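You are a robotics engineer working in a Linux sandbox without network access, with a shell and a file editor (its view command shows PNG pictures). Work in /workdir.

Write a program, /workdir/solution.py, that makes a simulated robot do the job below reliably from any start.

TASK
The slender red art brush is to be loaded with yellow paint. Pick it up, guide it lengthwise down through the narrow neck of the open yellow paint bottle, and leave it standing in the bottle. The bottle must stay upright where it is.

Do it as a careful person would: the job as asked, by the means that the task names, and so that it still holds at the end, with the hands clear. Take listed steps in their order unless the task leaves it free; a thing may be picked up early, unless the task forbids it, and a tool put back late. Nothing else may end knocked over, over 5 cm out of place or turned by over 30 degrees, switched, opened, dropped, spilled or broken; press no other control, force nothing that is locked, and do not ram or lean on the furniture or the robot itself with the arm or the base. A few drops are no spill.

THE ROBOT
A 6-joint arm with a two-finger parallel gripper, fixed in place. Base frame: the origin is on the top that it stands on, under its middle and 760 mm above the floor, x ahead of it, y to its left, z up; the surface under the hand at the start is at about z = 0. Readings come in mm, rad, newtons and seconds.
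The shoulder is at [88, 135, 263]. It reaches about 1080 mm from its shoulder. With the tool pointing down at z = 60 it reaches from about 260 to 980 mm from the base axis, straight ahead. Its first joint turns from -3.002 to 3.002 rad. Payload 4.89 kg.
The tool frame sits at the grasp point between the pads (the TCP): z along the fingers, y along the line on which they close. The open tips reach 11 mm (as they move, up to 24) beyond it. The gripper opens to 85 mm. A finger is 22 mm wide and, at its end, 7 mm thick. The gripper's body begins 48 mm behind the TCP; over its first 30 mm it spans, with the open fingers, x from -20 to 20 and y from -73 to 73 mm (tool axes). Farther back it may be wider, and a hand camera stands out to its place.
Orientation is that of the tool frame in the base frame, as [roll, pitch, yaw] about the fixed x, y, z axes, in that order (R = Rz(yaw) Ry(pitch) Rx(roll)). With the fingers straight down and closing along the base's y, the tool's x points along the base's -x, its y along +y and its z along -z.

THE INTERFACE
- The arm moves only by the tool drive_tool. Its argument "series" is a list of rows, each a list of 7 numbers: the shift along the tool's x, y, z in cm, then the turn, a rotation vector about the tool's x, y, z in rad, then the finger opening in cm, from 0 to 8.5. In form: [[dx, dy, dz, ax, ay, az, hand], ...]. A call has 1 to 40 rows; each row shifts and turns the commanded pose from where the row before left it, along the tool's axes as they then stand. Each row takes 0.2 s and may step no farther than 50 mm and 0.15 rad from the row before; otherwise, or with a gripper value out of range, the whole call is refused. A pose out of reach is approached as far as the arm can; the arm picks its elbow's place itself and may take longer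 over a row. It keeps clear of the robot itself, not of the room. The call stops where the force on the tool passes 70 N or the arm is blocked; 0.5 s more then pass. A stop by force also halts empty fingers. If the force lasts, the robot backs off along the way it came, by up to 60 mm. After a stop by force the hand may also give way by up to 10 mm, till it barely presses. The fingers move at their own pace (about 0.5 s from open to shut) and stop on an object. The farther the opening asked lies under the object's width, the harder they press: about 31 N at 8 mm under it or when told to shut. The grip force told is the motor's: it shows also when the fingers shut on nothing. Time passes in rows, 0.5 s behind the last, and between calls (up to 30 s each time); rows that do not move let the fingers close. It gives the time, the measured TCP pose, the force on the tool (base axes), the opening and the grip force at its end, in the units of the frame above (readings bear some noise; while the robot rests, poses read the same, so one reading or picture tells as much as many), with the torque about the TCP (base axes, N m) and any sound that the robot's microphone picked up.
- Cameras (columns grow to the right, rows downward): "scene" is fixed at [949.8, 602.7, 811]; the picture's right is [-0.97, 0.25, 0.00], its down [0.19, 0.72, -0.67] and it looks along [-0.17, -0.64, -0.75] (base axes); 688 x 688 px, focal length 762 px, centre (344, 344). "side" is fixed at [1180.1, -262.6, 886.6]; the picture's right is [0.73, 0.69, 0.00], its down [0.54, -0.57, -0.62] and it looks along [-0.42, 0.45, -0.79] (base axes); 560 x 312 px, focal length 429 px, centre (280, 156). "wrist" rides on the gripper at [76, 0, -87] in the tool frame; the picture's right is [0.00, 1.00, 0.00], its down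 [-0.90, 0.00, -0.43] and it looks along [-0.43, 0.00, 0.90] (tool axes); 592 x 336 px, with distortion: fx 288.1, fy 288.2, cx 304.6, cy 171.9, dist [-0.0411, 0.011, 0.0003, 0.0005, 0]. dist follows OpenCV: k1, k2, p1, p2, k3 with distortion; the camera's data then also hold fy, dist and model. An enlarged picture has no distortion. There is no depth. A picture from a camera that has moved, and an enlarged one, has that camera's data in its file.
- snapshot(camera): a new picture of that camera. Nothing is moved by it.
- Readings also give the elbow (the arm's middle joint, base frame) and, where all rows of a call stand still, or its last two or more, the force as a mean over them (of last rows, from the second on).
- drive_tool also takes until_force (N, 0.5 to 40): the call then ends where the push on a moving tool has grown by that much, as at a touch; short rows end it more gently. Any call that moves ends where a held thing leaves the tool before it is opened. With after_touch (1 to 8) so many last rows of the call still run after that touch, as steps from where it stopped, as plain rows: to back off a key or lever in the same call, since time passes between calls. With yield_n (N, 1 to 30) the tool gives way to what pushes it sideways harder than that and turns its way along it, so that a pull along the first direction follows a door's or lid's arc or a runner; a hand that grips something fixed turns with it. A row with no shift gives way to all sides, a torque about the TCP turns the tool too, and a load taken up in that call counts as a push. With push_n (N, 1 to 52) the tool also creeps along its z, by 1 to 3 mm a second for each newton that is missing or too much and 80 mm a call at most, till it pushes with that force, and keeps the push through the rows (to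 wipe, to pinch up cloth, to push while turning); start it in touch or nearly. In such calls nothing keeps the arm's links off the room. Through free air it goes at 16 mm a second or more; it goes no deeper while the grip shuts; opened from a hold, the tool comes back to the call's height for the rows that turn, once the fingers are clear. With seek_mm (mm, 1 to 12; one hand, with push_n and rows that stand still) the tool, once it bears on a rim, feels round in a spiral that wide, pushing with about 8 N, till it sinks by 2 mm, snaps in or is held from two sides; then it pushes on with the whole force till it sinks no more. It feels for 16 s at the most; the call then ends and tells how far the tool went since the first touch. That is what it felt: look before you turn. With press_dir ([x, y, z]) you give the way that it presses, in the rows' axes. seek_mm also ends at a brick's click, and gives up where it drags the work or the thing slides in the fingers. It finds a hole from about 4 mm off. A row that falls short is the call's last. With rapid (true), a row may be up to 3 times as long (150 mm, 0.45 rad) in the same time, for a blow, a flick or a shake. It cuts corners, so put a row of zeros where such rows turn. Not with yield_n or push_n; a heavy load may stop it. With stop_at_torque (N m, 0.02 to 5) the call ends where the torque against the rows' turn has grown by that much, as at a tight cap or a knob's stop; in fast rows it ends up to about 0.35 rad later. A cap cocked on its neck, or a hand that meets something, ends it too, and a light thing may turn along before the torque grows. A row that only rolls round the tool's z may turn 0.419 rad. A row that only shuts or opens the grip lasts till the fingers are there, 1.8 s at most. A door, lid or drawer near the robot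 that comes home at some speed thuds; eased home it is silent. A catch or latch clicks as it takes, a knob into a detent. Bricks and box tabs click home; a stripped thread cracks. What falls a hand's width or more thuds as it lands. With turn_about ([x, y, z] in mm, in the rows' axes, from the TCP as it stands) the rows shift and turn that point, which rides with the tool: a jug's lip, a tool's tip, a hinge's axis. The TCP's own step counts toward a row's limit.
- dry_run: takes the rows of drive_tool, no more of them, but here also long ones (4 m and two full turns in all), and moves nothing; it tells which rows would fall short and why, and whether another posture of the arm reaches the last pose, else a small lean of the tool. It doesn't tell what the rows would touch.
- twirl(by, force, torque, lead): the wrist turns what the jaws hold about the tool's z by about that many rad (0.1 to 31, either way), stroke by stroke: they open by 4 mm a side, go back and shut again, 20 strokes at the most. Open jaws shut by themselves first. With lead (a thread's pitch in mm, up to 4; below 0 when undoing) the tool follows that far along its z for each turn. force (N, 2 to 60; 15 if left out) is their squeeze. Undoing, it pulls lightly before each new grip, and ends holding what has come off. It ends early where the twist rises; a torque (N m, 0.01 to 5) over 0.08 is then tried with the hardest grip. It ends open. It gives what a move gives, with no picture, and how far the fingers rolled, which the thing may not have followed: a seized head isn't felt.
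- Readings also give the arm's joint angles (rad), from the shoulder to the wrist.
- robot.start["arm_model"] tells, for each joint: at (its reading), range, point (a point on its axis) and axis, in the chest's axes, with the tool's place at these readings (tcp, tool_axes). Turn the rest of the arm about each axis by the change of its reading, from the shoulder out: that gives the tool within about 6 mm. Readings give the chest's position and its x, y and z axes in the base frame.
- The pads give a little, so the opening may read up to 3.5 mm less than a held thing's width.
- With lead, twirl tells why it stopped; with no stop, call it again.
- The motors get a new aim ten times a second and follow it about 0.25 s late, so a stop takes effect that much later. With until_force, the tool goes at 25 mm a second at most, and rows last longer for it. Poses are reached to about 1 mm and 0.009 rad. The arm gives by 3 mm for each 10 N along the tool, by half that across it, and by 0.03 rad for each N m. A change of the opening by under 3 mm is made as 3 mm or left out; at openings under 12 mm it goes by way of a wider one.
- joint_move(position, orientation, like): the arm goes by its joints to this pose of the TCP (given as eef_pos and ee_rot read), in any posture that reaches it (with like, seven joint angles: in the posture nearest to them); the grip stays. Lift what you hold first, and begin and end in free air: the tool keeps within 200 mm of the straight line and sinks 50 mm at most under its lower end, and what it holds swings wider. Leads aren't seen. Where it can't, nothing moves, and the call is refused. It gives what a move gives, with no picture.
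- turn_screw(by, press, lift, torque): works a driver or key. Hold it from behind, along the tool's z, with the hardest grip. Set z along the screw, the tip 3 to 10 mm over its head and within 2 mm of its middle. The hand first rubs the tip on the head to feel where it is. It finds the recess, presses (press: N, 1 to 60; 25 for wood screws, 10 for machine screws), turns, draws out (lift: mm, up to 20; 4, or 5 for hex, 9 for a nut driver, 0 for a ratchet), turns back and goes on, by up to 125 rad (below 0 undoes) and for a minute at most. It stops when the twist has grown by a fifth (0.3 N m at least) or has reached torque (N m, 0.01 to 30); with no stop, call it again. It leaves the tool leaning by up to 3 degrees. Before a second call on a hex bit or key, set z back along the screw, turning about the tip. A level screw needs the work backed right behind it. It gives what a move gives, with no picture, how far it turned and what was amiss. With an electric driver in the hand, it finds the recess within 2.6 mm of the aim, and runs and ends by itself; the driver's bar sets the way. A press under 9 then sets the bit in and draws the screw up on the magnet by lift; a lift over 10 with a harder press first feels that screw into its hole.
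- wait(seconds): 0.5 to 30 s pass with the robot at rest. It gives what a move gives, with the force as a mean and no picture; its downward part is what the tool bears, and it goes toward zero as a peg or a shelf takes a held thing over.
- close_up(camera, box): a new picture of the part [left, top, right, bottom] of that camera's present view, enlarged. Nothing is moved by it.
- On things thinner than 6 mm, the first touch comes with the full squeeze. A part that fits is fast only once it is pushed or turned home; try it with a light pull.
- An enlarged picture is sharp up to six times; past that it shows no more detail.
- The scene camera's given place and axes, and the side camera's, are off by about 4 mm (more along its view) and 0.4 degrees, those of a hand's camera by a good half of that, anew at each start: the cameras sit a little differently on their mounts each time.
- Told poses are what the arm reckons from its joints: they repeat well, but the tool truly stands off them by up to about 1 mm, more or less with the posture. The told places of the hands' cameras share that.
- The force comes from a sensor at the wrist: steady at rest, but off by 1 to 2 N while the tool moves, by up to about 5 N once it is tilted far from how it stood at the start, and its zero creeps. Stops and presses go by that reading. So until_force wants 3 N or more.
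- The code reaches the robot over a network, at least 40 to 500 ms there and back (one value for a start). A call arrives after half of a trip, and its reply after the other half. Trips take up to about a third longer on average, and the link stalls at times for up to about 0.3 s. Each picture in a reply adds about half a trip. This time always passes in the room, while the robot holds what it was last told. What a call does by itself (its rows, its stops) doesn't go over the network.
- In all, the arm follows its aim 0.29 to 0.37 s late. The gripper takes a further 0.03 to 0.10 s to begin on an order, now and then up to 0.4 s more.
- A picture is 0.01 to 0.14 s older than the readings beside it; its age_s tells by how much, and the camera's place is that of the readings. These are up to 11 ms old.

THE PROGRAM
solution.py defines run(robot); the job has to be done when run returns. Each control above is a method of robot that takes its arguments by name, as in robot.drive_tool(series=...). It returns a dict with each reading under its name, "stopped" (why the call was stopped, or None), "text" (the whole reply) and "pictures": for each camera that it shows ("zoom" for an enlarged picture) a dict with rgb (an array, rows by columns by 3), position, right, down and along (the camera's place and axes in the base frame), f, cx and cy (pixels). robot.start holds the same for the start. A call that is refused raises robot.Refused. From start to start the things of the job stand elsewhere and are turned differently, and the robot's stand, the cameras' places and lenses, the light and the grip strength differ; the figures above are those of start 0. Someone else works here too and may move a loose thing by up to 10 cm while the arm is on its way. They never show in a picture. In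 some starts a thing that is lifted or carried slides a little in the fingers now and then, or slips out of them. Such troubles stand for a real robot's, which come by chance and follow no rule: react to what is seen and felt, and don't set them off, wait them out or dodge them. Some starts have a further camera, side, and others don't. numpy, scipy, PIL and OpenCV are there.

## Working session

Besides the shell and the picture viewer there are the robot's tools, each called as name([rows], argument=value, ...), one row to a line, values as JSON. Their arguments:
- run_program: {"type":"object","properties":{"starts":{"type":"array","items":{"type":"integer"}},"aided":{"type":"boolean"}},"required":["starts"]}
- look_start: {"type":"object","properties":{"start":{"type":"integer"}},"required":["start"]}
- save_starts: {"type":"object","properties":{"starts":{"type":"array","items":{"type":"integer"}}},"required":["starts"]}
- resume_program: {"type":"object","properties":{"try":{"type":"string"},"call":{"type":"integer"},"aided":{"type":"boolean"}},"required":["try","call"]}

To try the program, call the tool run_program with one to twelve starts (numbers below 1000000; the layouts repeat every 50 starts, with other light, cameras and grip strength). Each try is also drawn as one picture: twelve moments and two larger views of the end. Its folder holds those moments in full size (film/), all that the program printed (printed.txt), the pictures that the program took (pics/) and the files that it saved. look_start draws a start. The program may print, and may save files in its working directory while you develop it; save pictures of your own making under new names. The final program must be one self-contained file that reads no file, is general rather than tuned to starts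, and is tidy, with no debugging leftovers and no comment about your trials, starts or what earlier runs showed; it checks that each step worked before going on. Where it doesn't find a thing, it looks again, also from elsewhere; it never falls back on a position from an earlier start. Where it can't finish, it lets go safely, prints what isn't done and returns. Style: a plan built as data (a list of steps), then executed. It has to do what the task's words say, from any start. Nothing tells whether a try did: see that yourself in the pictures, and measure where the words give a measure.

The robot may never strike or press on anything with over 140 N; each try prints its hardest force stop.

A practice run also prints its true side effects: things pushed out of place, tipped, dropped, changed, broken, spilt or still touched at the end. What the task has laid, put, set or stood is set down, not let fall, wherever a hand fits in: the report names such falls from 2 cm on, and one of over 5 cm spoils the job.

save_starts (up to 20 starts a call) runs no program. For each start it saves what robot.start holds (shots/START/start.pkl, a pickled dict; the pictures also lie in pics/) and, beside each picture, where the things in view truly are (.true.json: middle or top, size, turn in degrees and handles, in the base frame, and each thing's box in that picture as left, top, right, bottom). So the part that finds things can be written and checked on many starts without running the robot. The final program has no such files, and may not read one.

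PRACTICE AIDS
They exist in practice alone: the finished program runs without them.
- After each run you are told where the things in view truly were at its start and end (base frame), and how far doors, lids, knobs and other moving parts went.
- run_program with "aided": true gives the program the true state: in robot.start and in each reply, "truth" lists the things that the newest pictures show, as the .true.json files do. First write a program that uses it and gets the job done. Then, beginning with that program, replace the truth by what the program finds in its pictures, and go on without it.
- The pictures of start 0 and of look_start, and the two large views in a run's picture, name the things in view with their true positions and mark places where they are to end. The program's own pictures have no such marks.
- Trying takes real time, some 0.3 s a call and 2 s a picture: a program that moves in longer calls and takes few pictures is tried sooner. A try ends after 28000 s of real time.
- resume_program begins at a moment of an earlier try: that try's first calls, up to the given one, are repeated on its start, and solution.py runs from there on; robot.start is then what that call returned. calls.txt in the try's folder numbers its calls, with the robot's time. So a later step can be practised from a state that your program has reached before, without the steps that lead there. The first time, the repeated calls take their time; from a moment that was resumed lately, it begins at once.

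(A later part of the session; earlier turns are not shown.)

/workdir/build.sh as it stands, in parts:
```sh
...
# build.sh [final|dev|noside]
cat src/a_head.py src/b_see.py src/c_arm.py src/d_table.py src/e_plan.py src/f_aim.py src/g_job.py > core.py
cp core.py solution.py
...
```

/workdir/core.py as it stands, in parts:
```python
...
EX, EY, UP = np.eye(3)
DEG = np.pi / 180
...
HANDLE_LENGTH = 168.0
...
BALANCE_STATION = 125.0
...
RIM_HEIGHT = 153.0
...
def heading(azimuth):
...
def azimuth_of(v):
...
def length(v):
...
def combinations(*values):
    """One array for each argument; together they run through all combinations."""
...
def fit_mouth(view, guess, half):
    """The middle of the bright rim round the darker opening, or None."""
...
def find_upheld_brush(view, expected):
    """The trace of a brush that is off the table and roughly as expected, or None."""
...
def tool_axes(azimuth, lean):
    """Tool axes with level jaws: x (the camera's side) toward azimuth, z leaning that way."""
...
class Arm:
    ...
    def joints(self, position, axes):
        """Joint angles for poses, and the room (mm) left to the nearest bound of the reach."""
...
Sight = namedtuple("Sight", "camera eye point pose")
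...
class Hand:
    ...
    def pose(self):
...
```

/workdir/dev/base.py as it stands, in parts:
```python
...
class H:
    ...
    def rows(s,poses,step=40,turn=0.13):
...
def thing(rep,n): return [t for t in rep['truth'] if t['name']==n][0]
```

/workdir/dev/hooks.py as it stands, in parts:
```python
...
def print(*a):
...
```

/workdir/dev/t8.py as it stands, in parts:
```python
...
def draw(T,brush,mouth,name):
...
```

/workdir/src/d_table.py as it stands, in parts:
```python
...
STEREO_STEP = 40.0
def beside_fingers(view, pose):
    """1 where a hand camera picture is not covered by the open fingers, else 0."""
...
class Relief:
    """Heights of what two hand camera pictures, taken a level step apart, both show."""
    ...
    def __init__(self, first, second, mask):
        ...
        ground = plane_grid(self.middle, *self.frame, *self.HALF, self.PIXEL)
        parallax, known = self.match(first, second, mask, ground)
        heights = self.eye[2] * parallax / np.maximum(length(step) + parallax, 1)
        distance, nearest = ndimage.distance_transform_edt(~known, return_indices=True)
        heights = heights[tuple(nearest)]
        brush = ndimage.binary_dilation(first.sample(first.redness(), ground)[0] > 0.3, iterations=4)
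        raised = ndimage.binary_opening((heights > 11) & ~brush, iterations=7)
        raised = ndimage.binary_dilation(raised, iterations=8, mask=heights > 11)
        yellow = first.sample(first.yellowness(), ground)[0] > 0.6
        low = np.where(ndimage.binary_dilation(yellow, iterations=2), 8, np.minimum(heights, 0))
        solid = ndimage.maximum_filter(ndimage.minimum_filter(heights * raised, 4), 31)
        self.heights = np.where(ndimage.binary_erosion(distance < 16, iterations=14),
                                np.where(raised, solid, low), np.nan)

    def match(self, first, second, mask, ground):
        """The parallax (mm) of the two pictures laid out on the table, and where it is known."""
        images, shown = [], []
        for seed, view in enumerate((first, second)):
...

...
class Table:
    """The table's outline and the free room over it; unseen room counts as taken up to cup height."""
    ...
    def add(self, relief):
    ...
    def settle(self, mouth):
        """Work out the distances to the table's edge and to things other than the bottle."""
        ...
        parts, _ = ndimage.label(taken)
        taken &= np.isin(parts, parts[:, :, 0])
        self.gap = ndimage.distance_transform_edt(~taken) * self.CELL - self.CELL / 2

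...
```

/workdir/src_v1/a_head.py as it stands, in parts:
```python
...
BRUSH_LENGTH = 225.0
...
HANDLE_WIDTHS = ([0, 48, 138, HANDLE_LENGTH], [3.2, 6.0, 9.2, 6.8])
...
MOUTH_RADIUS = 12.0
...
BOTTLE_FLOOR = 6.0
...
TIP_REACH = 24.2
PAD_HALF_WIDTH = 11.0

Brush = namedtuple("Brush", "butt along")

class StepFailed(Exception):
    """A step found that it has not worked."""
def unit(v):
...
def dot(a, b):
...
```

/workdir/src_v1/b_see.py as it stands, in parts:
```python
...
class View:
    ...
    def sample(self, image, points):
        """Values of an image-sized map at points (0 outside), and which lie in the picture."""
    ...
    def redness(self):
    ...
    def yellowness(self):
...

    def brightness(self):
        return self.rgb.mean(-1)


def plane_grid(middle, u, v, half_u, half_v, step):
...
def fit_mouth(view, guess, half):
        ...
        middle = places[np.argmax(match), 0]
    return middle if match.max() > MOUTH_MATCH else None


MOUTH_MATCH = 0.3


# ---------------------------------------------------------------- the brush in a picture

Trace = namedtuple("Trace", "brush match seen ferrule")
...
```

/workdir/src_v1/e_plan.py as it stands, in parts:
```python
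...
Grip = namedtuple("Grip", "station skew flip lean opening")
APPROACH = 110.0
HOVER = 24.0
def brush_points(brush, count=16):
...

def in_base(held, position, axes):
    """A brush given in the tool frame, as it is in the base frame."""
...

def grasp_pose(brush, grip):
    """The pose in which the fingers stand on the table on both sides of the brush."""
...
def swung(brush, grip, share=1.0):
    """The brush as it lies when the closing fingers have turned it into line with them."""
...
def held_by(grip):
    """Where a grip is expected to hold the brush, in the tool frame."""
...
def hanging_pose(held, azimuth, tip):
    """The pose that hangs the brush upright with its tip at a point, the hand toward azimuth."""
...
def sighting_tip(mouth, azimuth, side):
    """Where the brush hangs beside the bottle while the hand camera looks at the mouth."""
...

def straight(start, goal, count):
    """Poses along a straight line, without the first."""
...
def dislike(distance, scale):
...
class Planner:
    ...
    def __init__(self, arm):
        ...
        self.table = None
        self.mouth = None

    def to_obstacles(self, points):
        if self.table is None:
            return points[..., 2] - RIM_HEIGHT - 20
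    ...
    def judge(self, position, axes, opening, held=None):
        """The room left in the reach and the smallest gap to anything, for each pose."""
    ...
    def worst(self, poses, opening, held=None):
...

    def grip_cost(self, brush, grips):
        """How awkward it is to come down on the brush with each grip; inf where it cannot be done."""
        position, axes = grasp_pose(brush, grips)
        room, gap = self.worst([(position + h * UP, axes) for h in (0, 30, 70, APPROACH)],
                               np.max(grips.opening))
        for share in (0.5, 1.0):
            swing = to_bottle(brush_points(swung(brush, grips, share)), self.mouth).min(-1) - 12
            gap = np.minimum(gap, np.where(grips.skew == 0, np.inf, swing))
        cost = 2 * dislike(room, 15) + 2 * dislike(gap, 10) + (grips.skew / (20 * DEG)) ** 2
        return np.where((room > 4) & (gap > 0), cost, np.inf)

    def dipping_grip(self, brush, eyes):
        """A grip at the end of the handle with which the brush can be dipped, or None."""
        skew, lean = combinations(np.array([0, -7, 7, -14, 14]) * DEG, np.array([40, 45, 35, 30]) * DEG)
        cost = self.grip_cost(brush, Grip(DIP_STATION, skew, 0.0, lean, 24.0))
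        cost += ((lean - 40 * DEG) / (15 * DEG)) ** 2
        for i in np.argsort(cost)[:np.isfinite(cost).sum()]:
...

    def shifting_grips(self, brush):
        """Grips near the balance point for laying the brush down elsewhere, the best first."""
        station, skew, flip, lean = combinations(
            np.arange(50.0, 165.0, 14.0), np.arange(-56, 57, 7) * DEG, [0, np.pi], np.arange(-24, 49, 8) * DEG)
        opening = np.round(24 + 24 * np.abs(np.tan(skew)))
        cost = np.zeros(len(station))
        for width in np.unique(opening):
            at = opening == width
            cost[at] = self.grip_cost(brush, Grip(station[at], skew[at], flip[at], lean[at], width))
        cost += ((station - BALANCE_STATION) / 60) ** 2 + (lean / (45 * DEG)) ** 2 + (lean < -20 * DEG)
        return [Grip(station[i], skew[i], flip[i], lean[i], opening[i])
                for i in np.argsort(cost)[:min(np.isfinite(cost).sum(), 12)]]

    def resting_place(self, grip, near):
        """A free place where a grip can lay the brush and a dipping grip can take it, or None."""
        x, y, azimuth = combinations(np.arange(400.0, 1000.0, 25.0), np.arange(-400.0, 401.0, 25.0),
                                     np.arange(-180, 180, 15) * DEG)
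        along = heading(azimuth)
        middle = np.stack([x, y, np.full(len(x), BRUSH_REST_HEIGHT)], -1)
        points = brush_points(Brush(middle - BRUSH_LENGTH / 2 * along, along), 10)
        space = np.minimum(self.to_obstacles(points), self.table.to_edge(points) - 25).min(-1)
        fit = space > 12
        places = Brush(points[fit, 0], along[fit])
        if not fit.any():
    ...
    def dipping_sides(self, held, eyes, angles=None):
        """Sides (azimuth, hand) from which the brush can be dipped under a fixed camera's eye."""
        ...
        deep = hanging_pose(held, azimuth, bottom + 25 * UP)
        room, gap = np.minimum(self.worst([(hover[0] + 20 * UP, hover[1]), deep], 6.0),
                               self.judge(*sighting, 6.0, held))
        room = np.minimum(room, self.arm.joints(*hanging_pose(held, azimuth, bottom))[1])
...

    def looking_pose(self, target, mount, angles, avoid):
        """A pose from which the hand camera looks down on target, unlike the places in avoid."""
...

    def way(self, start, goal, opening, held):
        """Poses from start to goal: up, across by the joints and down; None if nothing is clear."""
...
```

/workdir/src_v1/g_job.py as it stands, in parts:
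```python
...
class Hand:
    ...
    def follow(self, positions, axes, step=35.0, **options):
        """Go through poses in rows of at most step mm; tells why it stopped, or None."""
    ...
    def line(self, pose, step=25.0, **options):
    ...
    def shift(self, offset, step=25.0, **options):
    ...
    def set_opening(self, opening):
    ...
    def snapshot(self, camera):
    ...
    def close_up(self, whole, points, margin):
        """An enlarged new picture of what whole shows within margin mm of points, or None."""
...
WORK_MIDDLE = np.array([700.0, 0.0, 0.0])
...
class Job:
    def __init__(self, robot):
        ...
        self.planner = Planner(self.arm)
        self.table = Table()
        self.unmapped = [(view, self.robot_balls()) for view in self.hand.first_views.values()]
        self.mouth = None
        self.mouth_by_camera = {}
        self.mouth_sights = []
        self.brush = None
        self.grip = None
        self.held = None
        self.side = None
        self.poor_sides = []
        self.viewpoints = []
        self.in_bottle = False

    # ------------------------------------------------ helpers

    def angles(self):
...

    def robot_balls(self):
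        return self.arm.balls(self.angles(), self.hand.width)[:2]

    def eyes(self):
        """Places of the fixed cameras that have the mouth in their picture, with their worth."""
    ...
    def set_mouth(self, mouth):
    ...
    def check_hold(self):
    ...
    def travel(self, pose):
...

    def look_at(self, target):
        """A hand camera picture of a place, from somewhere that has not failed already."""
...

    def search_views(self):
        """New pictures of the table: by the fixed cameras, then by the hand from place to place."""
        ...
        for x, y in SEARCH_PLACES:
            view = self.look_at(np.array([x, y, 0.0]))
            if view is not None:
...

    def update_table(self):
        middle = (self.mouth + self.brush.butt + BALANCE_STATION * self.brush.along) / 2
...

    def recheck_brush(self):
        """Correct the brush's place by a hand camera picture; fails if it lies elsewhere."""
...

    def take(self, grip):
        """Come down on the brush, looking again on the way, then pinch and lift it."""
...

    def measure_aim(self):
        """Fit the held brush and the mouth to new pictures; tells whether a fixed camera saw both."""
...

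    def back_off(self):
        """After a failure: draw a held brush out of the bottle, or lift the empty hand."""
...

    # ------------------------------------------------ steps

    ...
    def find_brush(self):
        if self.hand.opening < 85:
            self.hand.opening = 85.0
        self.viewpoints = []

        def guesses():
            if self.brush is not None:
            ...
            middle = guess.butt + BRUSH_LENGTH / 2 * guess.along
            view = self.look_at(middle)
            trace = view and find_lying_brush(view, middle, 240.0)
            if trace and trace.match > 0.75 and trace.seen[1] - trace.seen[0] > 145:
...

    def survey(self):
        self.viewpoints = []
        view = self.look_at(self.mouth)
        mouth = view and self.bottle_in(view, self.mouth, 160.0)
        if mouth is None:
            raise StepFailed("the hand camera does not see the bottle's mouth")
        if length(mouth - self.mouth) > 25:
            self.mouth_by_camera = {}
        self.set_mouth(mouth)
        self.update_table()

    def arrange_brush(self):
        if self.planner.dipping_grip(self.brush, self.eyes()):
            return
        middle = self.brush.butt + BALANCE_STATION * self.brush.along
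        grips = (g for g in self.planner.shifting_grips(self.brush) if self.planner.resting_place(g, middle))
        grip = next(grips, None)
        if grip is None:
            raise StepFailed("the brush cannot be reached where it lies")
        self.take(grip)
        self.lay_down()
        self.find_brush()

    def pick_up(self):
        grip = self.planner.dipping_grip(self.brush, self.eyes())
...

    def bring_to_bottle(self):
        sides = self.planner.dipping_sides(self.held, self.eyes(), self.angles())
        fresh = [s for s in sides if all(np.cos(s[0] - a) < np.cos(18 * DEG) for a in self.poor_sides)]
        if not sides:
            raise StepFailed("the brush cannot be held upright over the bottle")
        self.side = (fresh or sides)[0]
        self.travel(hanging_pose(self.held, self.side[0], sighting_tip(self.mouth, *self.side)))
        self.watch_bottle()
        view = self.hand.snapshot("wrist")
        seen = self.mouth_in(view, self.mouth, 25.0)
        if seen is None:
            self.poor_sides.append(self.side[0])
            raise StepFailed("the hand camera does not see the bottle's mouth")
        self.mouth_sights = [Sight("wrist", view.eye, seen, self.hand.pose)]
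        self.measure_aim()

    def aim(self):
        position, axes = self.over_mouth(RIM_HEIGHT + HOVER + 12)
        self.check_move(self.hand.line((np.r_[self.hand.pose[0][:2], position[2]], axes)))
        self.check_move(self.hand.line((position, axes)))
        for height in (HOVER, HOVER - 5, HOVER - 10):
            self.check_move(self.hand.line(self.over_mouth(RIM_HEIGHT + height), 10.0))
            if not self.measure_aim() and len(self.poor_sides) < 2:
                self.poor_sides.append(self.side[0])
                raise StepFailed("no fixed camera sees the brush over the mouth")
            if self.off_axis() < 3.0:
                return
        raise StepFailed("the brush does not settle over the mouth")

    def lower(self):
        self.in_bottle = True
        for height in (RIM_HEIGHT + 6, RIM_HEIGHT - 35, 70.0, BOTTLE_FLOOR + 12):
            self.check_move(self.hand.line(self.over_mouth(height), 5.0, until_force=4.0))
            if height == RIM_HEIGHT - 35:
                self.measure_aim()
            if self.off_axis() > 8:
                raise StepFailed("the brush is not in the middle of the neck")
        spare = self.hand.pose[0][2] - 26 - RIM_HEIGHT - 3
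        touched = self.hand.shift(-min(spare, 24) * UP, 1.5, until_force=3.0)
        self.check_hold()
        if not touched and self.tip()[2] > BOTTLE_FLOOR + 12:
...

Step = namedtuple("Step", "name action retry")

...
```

View /workdir/pics/a.png

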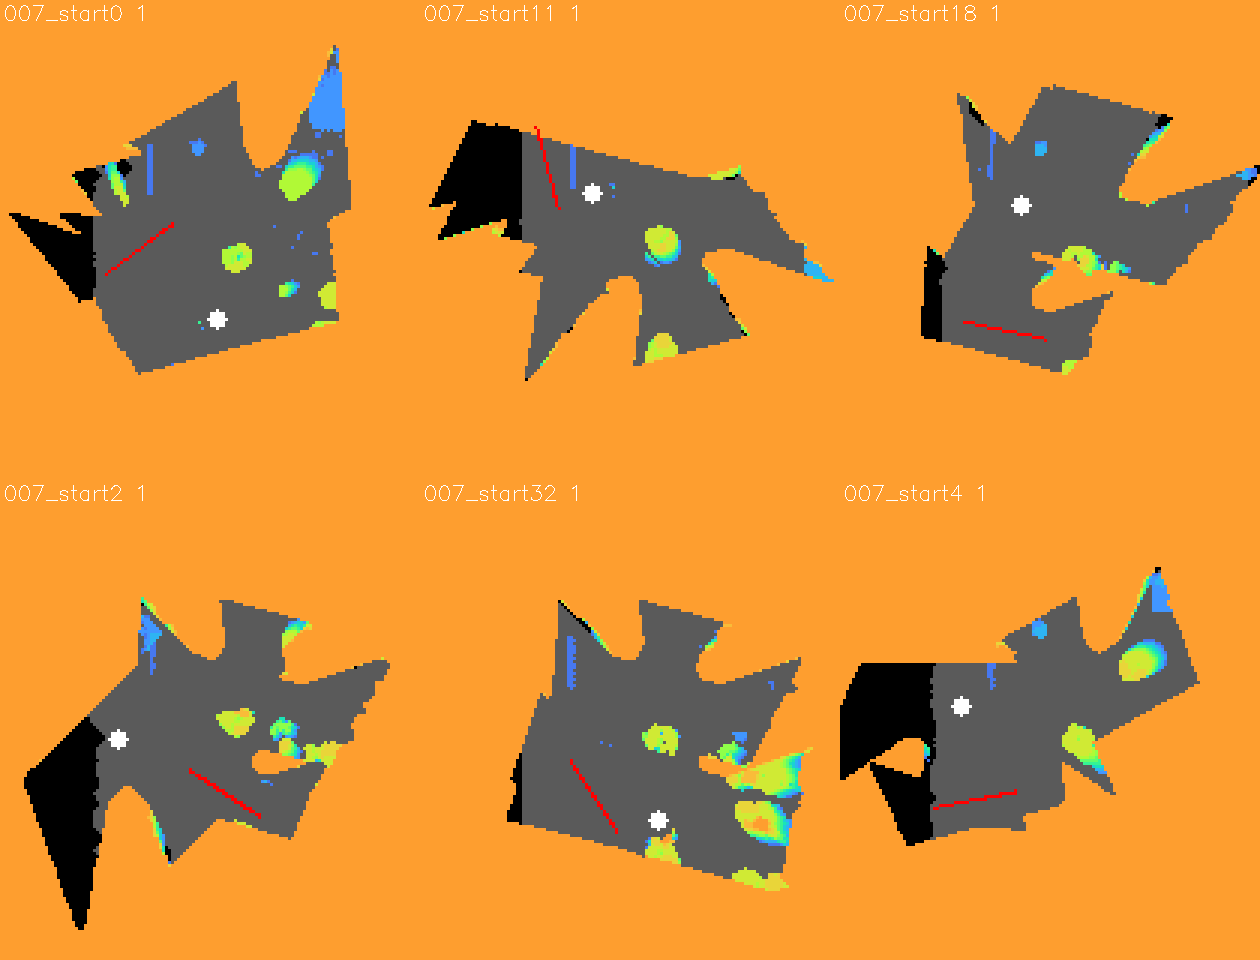

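```bash
cd /workdir && python3 - <<'E'
p='src/d_table.py'; s=open(p).read()
old=s[s.index("        parallax, known = self.match("):s.index("    def match(")]
new='''        parallax, known = self.match(first, second, mask, ground)
        distance, nearest = ndimage.distance_transform_edt(~known, return_indices=True)
        parallax = parallax[tuple(nearest)]
        heights = self.eye[2] * parallax / np.maximum(length(step) + parallax, 1)

        # Thin things are told by their colour: the brush is left out, a pencil is a low thing.
        red = first.sample(first.redness(), ground)[0] > 0.3
        red &= ~ndimage.binary_dilation(ndimage.binary_opening(red, iterations=6), iterations=20)
        raised = (heights > 11) & ~ndimage.binary_dilation(red, iterations=4)
        raised = ndimage.binary_dilation(ndimage.binary_opening(raised, iterations=7), iterations=8, mask=raised)
        yellow = ndimage.binary_dilation(first.sample(first.yellowness(), ground)[0] > 0.6, iterations=2)
        filled = ndimage.maximum_filter(ndimage.minimum_filter(heights * raised, 4), 31)
        heights = np.select([raised, yellow], [filled, 8.0], np.minimum(heights, 0))
        self.heights = np.where(ndimage.binary_erosion(distance < 16, iterations=14), heights, np.nan)

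'''
s=s.replace(old,new)
s=s.replace("""        taken &= np.isin(parts, parts[:, :, 0])
""","""        taken &= np.isin(parts, parts[:, :, 0]) & (np.bincount(parts.ravel())[parts] > 13)
""")
open(p,'w').write(s)

p='src/b_see.py'; s=open(p).read()
s=s.replace("""

MOUTH_MATCH = 0.3

""","""
""").replace("match.max() > MOUTH_MATCH","match.max() > 0.3")
s=s.replace("""
    def brightness(self):
        return self.rgb.mean(-1)
""","")
open(p,'w').write(s)

p='src/e_plan.py'; s=open(p).read()
s=s.replace("""        self.mouth = None

    def to_obstacles""","""        self.mouth = None
        self.poor_spots = []

    def to_obstacles""")
old=s[s.index("    def grip_cost("):s.index("    def dipping_grip(")]
new='''    def grip_cost(self, brush, grips):
        """How awkward it is to come down on the brush with each grip; inf where it cannot be done."""
        position, axes = grasp_pose(brush, grips)
        room, gap = self.worst([(position + h * UP, axes) for h in (0, 30, 70, APPROACH)],
                               np.max(grips.opening))
        at_rest = np.minimum(self.to_obstacles(brush_points(brush)), 8)
        for share in (0.3, 0.65, 1.0):
            swing = self.to_obstacles(brush_points(swung(brush, grips, share)))
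            gap = np.where((swing < at_rest - 1).any(-1), -1, gap)
        pinch = brush.butt + np.asarray(grips.station)[..., None] * brush.along
        for spot in self.poor_spots:
            gap = np.where(length(pinch - spot) < 15, -1, gap)
        cost = 2 * dislike(room, 15) + 2 * dislike(gap, 10) + (grips.skew / (20 * DEG)) ** 2
        return np.where((room > 3) & (gap > 0), cost, np.inf)

'''
s=s.replace(old,new)
old=s[s.index("    def shifting_grips("):s.index("    def resting_place(")]
new='''    def shifting_grips(self, brush):
        """Grips for laying the brush down elsewhere, the best first."""
        station, skew, flip, lean = combinations(np.arange(13.0, 196.0, 14.0), np.arange(-63, 64, 7) * DEG,
                                                 [0, np.pi], np.arange(-24, 57, 8) * DEG)
        opening = np.round(20 + 24 * np.abs(np.tan(skew)))
        handle_in_view = np.where(flip == 0, HANDLE_LENGTH - station, station) > 40
        cost = np.full(len(station), np.inf)
        for width in np.unique(opening):
            at = (opening == width) & handle_in_view
            cost[at] = self.grip_cost(brush, Grip(station[at], skew[at], flip[at], lean[at], width))
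        cost += ((station - BALANCE_STATION) / 60) ** 2 + (lean / (45 * DEG)) ** 2 + (lean < -20 * DEG)
        return [Grip(station[i], skew[i], flip[i], lean[i], opening[i])
                for i in np.argsort(cost)[:min(np.isfinite(cost).sum(), 6)]]

    def lift(self, pose, held):
        """The shift that takes a brush off the table: straight up, or away from what is near it."""
        aside = np.r_[[0 * UP], 25 * heading(np.arange(0, 360, 45) * DEG)]
        axes = np.broadcast_to(pose[1], (len(aside), 3, 3))
        room, gap = self.worst([(pose[0] + share * aside + h * UP, axes)
                                for share, h in ((0.5, 22), (1, 45), (1, 90))], 6.0, held)
        return aside[np.argmin(dislike(room, 3) + dislike(gap, 8) + length(aside) / 200)] + 45 * UP

'''
s=s.replace(old,new)
old=s[s.index("    def looking_pose("):s.index("    def way(")]
new='''    def looking_pose(self, target, wanted, mount, angles, avoid):
        """The first of two poses that look down on target from about wanted mm, unlike the views in avoid."""
        azimuth, lean, distance = combinations(np.arange(-180, 180, 15) * DEG,
                                               np.arange(-45, 31, 15) * DEG, np.arange(330.0, 540.0, 50.0))
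        axes = tool_axes(azimuth, lean)
        sight, jaws = axes @ [-np.sin(13 * DEG), 0, np.cos(13 * DEG)], axes[..., 1]
        eye = target - (distance - target[2] / 2)[:, None] * sight - STEREO_STEP / 2 * jaws
        position = eye - axes @ mount
        room, gap = self.worst([(position, axes), (position + STEREO_STEP * jaws, axes)], 85.0)
        cost = 4 * (1 + sight[:, 2]) + np.abs(distance - wanted) / 250 + dislike(room, 15) + dislike(gap, 15)
        cost += 0.1 * np.abs(self.arm.joints(position, axes)[0] - angles).sum(-1)
        for view in avoid:
            cost += 3 * dislike(length(eye - view.eye) + 200 * length(np.cross(jaws, view.axes[0])), 100)
        cost[(room < 8) | (gap < 5) | (position[:, 2] < RIM_HEIGHT + 70)] = np.inf
        best = np.argmin(cost)
        return (position[best], axes[best]) if np.isfinite(cost[best]) else None

'''
s=s.replace(old,new)
open(p,'w').write(s)
E
./build.sh final; python3 dev/t8.py runs/007_*
```

```text
3.019280433654785
2.6920108795166016
2.9897990226745605
2.7235395908355713
2.3689777851104736
2.673323392868042
```

View /workdir/pics/a.png

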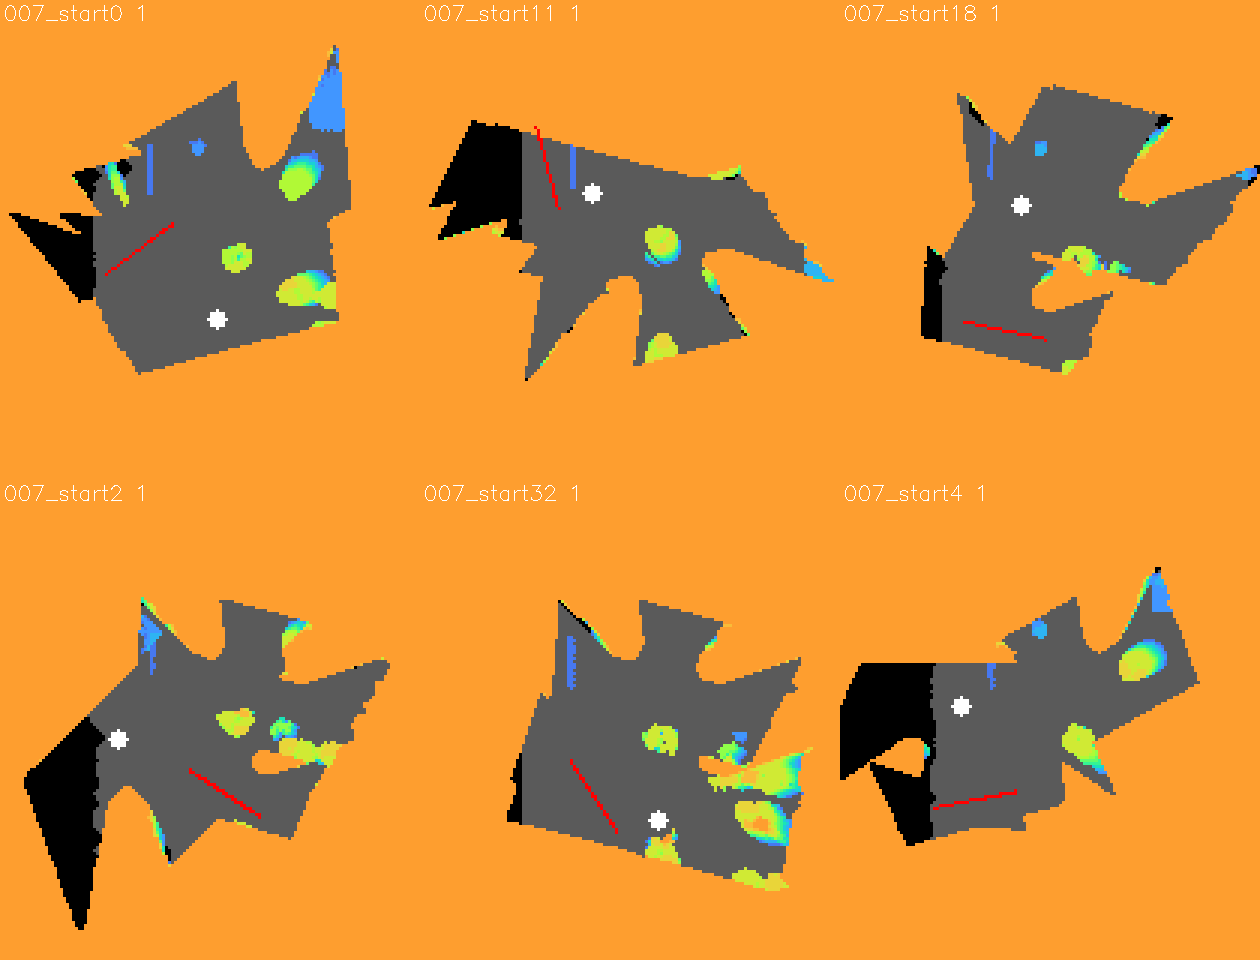

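```bash
cd /workdir && python3 - <<'E'
p='src/g_job.py'; s=open(p).read()
def cut(a,b,new):
    global s
    i=s.index(a); j=s.index(b,i); s=s[:i]+new+s[j:]

cut("        self.table = Table()\n","    # ------------------------------------------------ helpers",'''        self.table = Table()
        self.last_looks = []
        self.mouth = None
        self.mouth_by_camera = {}
        self.mouth_sights = []
        self.brush = None
        self.grip = None
        self.held = None
        self.side = None
        self.tried_sides = []
        self.in_bottle = False
        self.seated = False

''')
cut("    def robot_balls(self):","    def eyes(self):","")
cut("    def look_at(self, target):","    def search_views(self):",'''    def look_at(self, target, distance):
        """A hand camera picture of a place from a new viewpoint; a second one adds to the table's map."""
        pose = self.planner.looking_pose(target, distance, self.hand.mount, self.angles(), self.last_looks)
        if pose is None:
            return None
        self.hand.opening = 85.0
        self.travel(pose)
        first = self.hand.snapshot("wrist")
        self.check_move(self.hand.shift(STEREO_STEP * pose[1][:, 1]))
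        second = self.hand.snapshot("wrist")
        self.table.add(Relief(first, second, beside_fingers(second, self.hand.pose)))
        if self.mouth is not None:
            self.table.settle(self.mouth)
            self.planner.table = self.table
        self.last_looks = self.last_looks[-3:] + [second]
        return second

''')
s=s.replace("self.look_at(np.array([x, y, 0.0]))","self.look_at(np.array([x, y, 0.0]), 480.0)")
cut("    def update_table(self):","    def recheck_brush(self):","")
cut("    def take(self, grip):","    def measure_aim(self):",'''    def over_grasp(self, height):
        position, axes = grasp_pose(self.brush, self.grip)
        return position + height * UP, axes

    def pinch(self):
        """Come down the last of the way and shut the fingers; tells whether they hold the brush."""
        if self.hand.line(self.over_grasp(4), 5.0, until_force=5.0):
            return False
        self.recheck_brush()
        if not self.touch_table(self.over_grasp(0)):
            return False
        self.hand.set_opening(0)
        return 2.0 < self.hand.width < np.interp(self.grip.station, *HANDLE_WIDTHS) + 3

    def take(self, grip):
        """Come down on the brush, looking again on the way, then pinch and lift it."""
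        self.grip, self.hand.opening = grip, grip.opening
        self.travel(self.over_grasp(APPROACH))
        self.watch_bottle()
        self.recheck_brush()
        self.check_move(self.hand.line(self.over_grasp(45), 15.0))
        self.recheck_brush()
        if not self.pinch():
            self.planner.poor_spots.append(self.brush.butt + grip.station * self.brush.along)
            self.hand.set_opening(grip.opening)
            raise StepFailed("the fingers did not get the brush between them")
        self.held, self.tried_sides, self.seated = held_by(grip), [], False
        self.check_move(self.hand.shift(self.planner.lift(self.hand.pose, self.held), 12.0))

    def lay_down(self):
        """Lay the held brush on a free part of the table and lift the hand off it."""
        place = self.planner.resting_place(self.grip, balance_point(in_base(self.held, *self.hand.pose)))
        if place is None:
            raise StepFailed("there is no free place for the brush")
        position, axes = grasp_pose(place, self.grip._replace(skew=0.0))
        self.travel((position + 45 * UP, axes))
        self.check_move(self.hand.line((position + 5 * UP, axes), 12.0))
        self.touch_table((position, axes))
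        self.held, self.brush = None, place
        self.hand.set_opening(24)
        self.hand.shift(70 * UP, 15.0)

''')
cut("    def back_off(self):","    # ------------------------------------------------ steps",'''    def touch_bottom(self):
        """Sink until the bristles are felt to touch, keeping the fingers off the rim."""
        spare = self.hand.pose[0][2] - FINGER_DROP - RIM_HEIGHT
        touched = self.hand.shift(-min(spare, self.tip()[2] + 6) * UP, 1.5, until_force=3.0)
        self.check_hold()
        if self.tip()[2] > BOTTLE_FLOOR + (24 if touched else 12):
            raise StepFailed("the bristles do not reach the bottom")
        self.seated = True

    def back_off(self):
        """After a failure: draw a held brush out of the bottle, or lift the empty hand."""
        height = self.hand.pose[0][2]
        if self.held is not None and self.in_bottle:
            self.hand.shift((RIM_HEIGHT + HOVER - self.tip()[2]) * UP, 10.0)
        elif self.held is None and height < APPROACH:
            self.hand.shift((APPROACH - height + 20) * UP, 15.0)
        self.in_bottle = False

    def give_up(self):
        """Put a held brush down, if need be just below the hand, and let go."""
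        if self.held is None:
            return
        try:
            self.lay_down()
        except StepFailed:
            self.hand.shift((5 - min(self.tip()[2], self.hand.pose[0][2] - FINGER_DROP)) * UP, 5.0, until_force=4.0)
            self.hand.set_opening(44)
            self.hand.shift(100 * UP)

''')
s=s.replace("""        if self.hand.opening < 85:
            self.hand.opening = 85.0
        self.viewpoints = []

        def guesses""","""        def guesses""").replace("view = self.look_at(middle)\n","view = self.look_at(middle, 330.0)\n")
cut("    def survey(self):","    def pick_up(self):",'''    def survey(self):
        view = self.look_at(self.mouth, 400.0)
        mouth = view and self.bottle_in(view, self.mouth, 160.0)
        if mouth is None:
            raise StepFailed("the hand camera does not see the bottle's mouth")
        if length(mouth - self.mouth) > 25:
            self.mouth_by_camera = {}
        self.set_mouth(mouth)
        self.look_at(self.brush.butt, 530.0)
        if self.planner.dipping_grip(self.brush, self.eyes()) is None:
            self.look_at((2 * balance_point(self.brush) + WORK_MIDDLE) / 3, 530.0)

    def arrange_brush(self):
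        if self.planner.dipping_grip(self.brush, self.eyes()):
            return
        for grip in self.planner.shifting_grips(self.brush):
            if self.planner.resting_place(grip, balance_point(self.brush)):
                self.take(grip)
                self.lay_down()
                self.find_brush()
                return
        raise StepFailed("the brush cannot be reached where it lies")

''')
cut("    def bring_to_bottle(self):","Step = namedtuple",'''    def bring_to_bottle(self):
        sides = self.planner.dipping_sides(self.held, self.eyes(), self.angles())
        if not sides or len(self.tried_sides) > 3:
            self.lay_down()
            raise StepFailed("the brush has to be taken afresh")
        fresh = [s for s in sides if all(np.cos(s[0] - a) < np.cos(18 * DEG) for a in self.tried_sides)]
        self.side = (fresh or sides)[0]
        self.tried_sides.append(self.side[0])
        self.travel(hanging_pose(self.held, self.side[0], sighting_tip(self.mouth, *self.side)))
        view = self.hand.snapshot("wrist")
        seen = self.mouth_in(view, self.mouth, 25.0)
        if seen is None:
            self.watch_bottle()
            raise StepFailed("the hand camera does not see the bottle's mouth")
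        self.mouth_sights = [Sight("wrist", view.eye, seen, self.hand.pose)]
        self.measure_aim()

    def aim(self):
        position, axes = self.over_mouth(RIM_HEIGHT + HOVER)
        raised = np.r_[self.hand.pose[0][:2], position[2] + 5]
        self.check_move(self.hand.follow([raised, position], [axes, axes], 20.0))
        for height in (HOVER - 4, HOVER - 8, HOVER - 10):
            if not self.measure_aim() and len(self.tried_sides) < 3:
                raise StepFailed("no fixed camera sees the brush over the mouth")
            if self.off_axis() < 3.0:
                return
            self.check_move(self.hand.line(self.over_mouth(RIM_HEIGHT + height), 10.0))
        raise StepFailed("the brush does not settle over the mouth")

    def lower(self):
        self.in_bottle = True
        for height in (RIM_HEIGHT + 6, RIM_HEIGHT - 35, 70.0, BOTTLE_FLOOR + 22):
            self.check_move(self.hand.line(self.over_mouth(height), 5.0, until_force=4.0))
            if height == RIM_HEIGHT - 35:
                self.measure_aim()
            if self.off_axis() > 8:
                raise StepFailed("the brush is not in the middle of the neck")
        self.touch_bottom()

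    def release(self):
        self.hand.set_opening(44)
        self.held, self.in_bottle = None, False
        self.check_move(self.hand.shift(withdrawal(self.side[0]), 15.0))

    def confirm(self):
        standing = Brush(self.mouth * [1, 1, 0] + (BOTTLE_FLOOR + BRUSH_LENGTH) * UP, -UP)
        for camera in ["wrist"] + self.hand.fixed:
            whole = self.hand.snapshot(camera)
            zoom = self.hand.close_up(whole, [standing.butt, self.mouth], 45)
            mouth = zoom and fit_mouth(zoom, self.mouth, 22.0)
            trace = zoom and find_upheld_brush(zoom, standing)
            if mouth is not None and trace is not None:
                butt, along = trace.brush
                if abs(dot(mouth - butt, unit(np.cross(along, butt - zoom.eye)))) < MOUTH_RADIUS:
                    return
        raise StepFailed("the brush is not seen standing in the bottle")

    def reseat(self):
        """Take a brush that slipped into the bottle by its handle and set it down properly."""
        if self.seated:
            return
        held = held_by(self.grip)
        position, axes = hanging_pose(held, self.side[0], self.mouth * [1, 1, 0] + (BOTTLE_FLOOR + 6) * UP)
        position -= 15 * heading(self.side[0])
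        self.hand.opening = 60.0
        self.travel((position + withdrawal(self.side[0]), axes))
        self.check_move(self.hand.line((position, axes), 5.0, until_force=4.0))
        self.hand.set_opening(0)
        self.held = held
        self.check_move(self.hand.shift(30 * UP, 6.0))
        self.touch_bottom()
        self.release()
        self.confirm()

    def clear_away(self):
        self.hand.shift(30 * heading(self.side[0]) + 100 * UP)


''')
i=s.index("Step = namedtuple")
s=s[:i]+'''Step = namedtuple("Step", "name action if_failed if_let_go")

PLAN = [
    Step("find the bottle", Job.find_bottle, "find the bottle", None),
    Step("find the brush", Job.find_brush, "find the brush", None),
    Step("survey the table", Job.survey, "find the bottle", None),
    Step("lay the brush ready", Job.arrange_brush, "find the brush", None),
    Step("pick up the brush", Job.pick_up, "find the brush", None),
    Step("bring it to the bottle", Job.bring_to_bottle, "bring it to the bottle", "find the brush"),
    Step("aim at the mouth", Job.aim, "bring it to the bottle", "let go"),
    Step("lower it to the bottom", Job.lower, "bring it to the bottle", "let go"),
    Step("let go", Job.release, "check that it stands", None),
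    Step("check that it stands", Job.confirm, "find the bottle", None),
    Step("set it down if it fell in", Job.reseat, "let go", None),
    Step("clear the hand away", Job.clear_away, "clear the hand away", None),
]
MOST_FAILURES = 14


def run(robot):
    job = Job(robot)
    names = [step.name for step in PLAN]
    index = failures = 0
    while index < len(PLAN):
        step = PLAN[index]
        try:
            step.action(job)
            index += 1
        except (StepFailed, robot.Refused) as problem:
            print(f"{step.name}: {problem}")
            failures += 1
            job.back_off()
            if failures > MOST_FAILURES:
                job.give_up()
                print("Not done:", ", ".join(names[index:]))
                return
            index = names.index(step.if_let_go if step.if_let_go and job.held is None else step.if_failed)
    print("The brush stands in the yellow paint bottle.")
'''
open(p,'w').write(s)

p='src/e_plan.py'; s=open(p).read()
s=s.replace('''def in_base(''','''def balance_point(brush):
    return brush.butt + BALANCE_STATION * brush.along


def in_base(''')
s=s.replace('''def straight(''','''def withdrawal(azimuth):
    """The shift that takes the open hand off the standing brush."""
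    return 90 * heading(azimuth) + 40 * UP


def straight(''')
s=s.replace("""        room, gap = np.minimum(self.worst([(hover[0] + 20 * UP, hover[1]), deep], 6.0),
                               self.judge(*sighting, 6.0, held))""","""        room, gap = np.minimum(self.worst([hover, deep, (deep[0] + withdrawal(azimuth), deep[1])], 6.0),
                               self.judge(*sighting, 6.0, held))""")
open(p,'w').write(s)
p='src/a_head.py'; s=open(p).read()
s=s.replace("PAD_HALF_WIDTH = 11.0\n","PAD_HALF_WIDTH = 11.0\nFINGER_DROP = 29.0\n")
open(p,'w').write(s)
E
grep -n "back_off\|in_bottle" src/g_job.py
```

```text
91:        self.in_bottle = False
294:    def back_off(self):
297:        if self.held is not None and self.in_bottle:
301:        self.in_bottle = False
402:        self.in_bottle = True
413:        self.held, self.in_bottle = None, False
481:            job.back_off()
```

```bash
cd /workdir && python3 - <<'E'
p='src/g_job.py'; s=open(p).read()
s=s.replace("""            if mouth is not None and trace is not None:
                butt, along = trace.brush
                if abs(dot(mouth - butt, unit(np.cross(along, butt - zoom.eye)))) < MOUTH_RADIUS:
                    return
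""","""            if mouth is not None and trace is not None:
                butt, along = trace.brush
                beside = abs(dot(mouth - butt, unit(np.cross(along, butt - zoom.eye))))
                if beside < MOUTH_RADIUS and length(butt - standing.butt) < 45:
                    return
""")
s=s.replace('''"bring it to the bottle", "find the brush"),''','''"bring it to the bottle", "check that it stands"),''')
open(p,'w').write(s)
E
cat > build.sh <<'E'
#!/bin/bash
# build.sh final | dev [noside] [drop LO HI]
cat src/a_head.py src/b_see.py src/c_arm.py src/d_table.py src/e_plan.py src/f_aim.py src/g_job.py > core.py
cp core.py solution.py
if [ "$1" != final ]; then
  echo "NO_SIDE = False; DROP = None; DROP_STEP = None" >> solution.py
  shift; for a in "$@"; do echo "$a" >> solution.py; done
  cat dev/hooks.py >> solution.py
fi
python3 -c "import ast;ast.parse(open('solution.py').read())"
E
cat > dev/hooks.py <<'E'

# ======== development hooks ========
import pickle, time
np.set_printoptions(precision=1, suppress=True, linewidth=200)
_T = {}; _S = dict(job=None, step='', rows=None)
import builtins
def print(*a):
    with open('log.txt', 'a') as f: builtins.print(*a, file=f)
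    if not str(a[0]).startswith((' ', 'STEP')): builtins.print(*a)
def _truth(r):
    for t in r.get('truth') or []: _T[t['name']] = t
class _Proxy:
    def __init__(s, robot):
        s._r = robot; s.Refused = robot.Refused; s.start = dict(robot.start); s.n = 0; _truth(robot.start)
        if NO_SIDE: s.start['pictures'] = {k: v for k, v in robot.start['pictures'].items() if k != 'side'}
        if DROP: _S['rows'] = int(np.random.default_rng(int(time.time() * 1e3) + int(s.start['pictures']['scene']['rgb'].sum())).integers(*DROP))
    def __getattr__(s, k):
        f = getattr(s._r, k)
        def g(**kw):
            j = _S['job']
            if k == 'drive_tool' and _S['rows'] is not None and j and j.held is not None and _S['step'] in DROP_STEP and kw['series'][0][6] == 0:
                n = _S['rows']; _S['rows'] -= len(kw['series'])
                if _S['rows'] < 0:
                    _S['rows'] = None; rows = kw['series']
                    kw = dict(series=rows[:n] + [rows[n][:6] + [2.0], [0] * 6 + [2.0], [0] * 6 + [2.0]])
                    r = f(**kw); s.n += 1; print('  TEST DROP in', _S['step'], r['eef_pos'], r['stopped']); kw = dict(series=[[0] * 7] * 2)
            r = f(**kw); s.n += 1; _truth(r)
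            if k == 'drive_tool':
                print('  #%d drive t=%.0f' % (s.n, r['t']), len(kw['series']), r['eef_pos'], 'w', r['grip_width'], 'F', r['ft_force'], (r['stopped'] or '')[:60], r.get('sound', '') or '')
            else:
                p = list(r['pictures'].values())[0]
                pickle.dump((kw, p, dict(_T), j and j.hand.pose), open('v%03d_%s_%s.pkl' % (s.n, k[:4], kw['camera']), 'wb'))
            return r
        return g
def _wrap(name, post):
    f = getattr(Job, name)
    def g(self, *a):
        try: out = f(self, *a)
        finally: post(self)
        return out
    setattr(Job, name, g); return g
def _brush_err(j, b):
    t = _T.get('art brush')
    if t is None or b is None: return ''
    return 'centre err %s true yaw %s z %s' % (b.butt + 112.5 * b.along - t['centre'], t['yaw'], t['foot_top_z'])
def _after_aim(j):
    if j.held is None: return
    b = in_base(j.held, *j.hand.pose); n = held_by(j.grip); t = _T.get('yellow paint bottle')
    print('  AIM #%d off %.1f tip %s pitch %.1f yaw %.1f slide %.1f mouth %s' % (j.hand.robot.n, j.off_axis(), j.tip(), (np.arctan2(j.held.along[2], j.held.along[0]) - j.grip.lean) / DEG, j.held.along[1] / DEG, dot(j.held.butt - n.butt, n.along), j.mouth), _brush_err(j, b), '' if t is None else 'mouth err %s' % (j.mouth - t['centre'])[:2])
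_wrap('measure_aim', _after_aim)
_wrap('recheck_brush', lambda j: print('  LOOK #%d' % j.hand.robot.n, j.brush.butt, '%.1f' % (azimuth_of(j.brush.along) / DEG), _brush_err(j, j.brush)))
_take = Job.take
def take(j, g):
    print('  GRIP st %.0f skew %.0f flip %.0f lean %.0f open %.0f' % (g.station, g.skew / DEG, g.flip / DEG, g.lean / DEG, g.opening), 'room,gap', np.array(j.planner.judge(*grasp_pose(j.brush, g), g.opening)))
    return _take(j, g)
Job.take = take
def _dump_map(j):
    T = j.table
    if T.gap is None or j.brush is None: return
    np.savez_compressed('map%03d.npz' % j.hand.robot.n, free=T.free, suspect=T.suspect, votes=T.top_votes, mouth=j.mouth, brush=np.array(j.brush))
_fa = fit_aim
def fit_aim(*a):
    r = _fa(*a); print('  FIT mouth', [s.camera for s in a[2]], 'lines', [s.camera for s in a[3][::2]], 'ferrule', [s.camera for s in a[4]], 'misfit %.1f' % r[2]); return r
def _logged(st):
    def g(j):
        _S['job'] = j; _S['step'] = st.name; t0 = time.process_time()
        print('STEP', st.name)
        if st.name == 'lay the brush ready': _dump_map(j)
        st.action(j)
        if st.name == 'find the brush': print('  FOUND', j.brush.butt, '%.1f' % (azimuth_of(j.brush.along) / DEG), _brush_err(j, j.brush))
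        if st.name == 'bring it to the bottle': print('  side', j.side[0] / DEG, j.side[1])
    return st._replace(action=g)
PLAN[:] = [_logged(st) for st in PLAN]
_run = run
def run(robot): _run(_Proxy(robot))
E
cat > dev/maps.py <<'E'
import sys; sys.path.insert(0,'.'); sys.path.insert(0,'dev')
from core import *
from t8 import draw
import glob,re,pickle
class R: pass
def load(f):
    s=int(re.search(r'start(\d+)',f).group(1)); r=R(); r.start=pickle.load(open(f'shots/{s%50 if s%50<35 else 0}/start.pkl','rb')); j=Job(r)
    d=np.load(f); T=j.table; T.free,T.suspect,T.top_votes=d['free'],d['suspect'],d['votes']; j.set_mouth(d['mouth']); T.settle(j.mouth); j.planner.table=T; j.brush=Brush(*d['brush']); return j
if __name__=='__main__':
    k=int(sys.argv[1]); ims=[]
    for run in sys.argv[2:]:
        fs=sorted(glob.glob(run+'/map*.npz'))
        if fs: j=load(fs[k]); ims.append(draw(j.table,j.brush,j.mouth,run[5:]))
    while len(ims)%4: ims.append(ims[0]*0)
    cv2.imwrite('pics/a.png',np.vstack([np.hstack(ims[i:i+4]) for i in range(0,len(ims),4)]))
E
./build.sh dev; python3 -m pyflakes core.py 2>/dev/null | head
```

```text
(no output)
```

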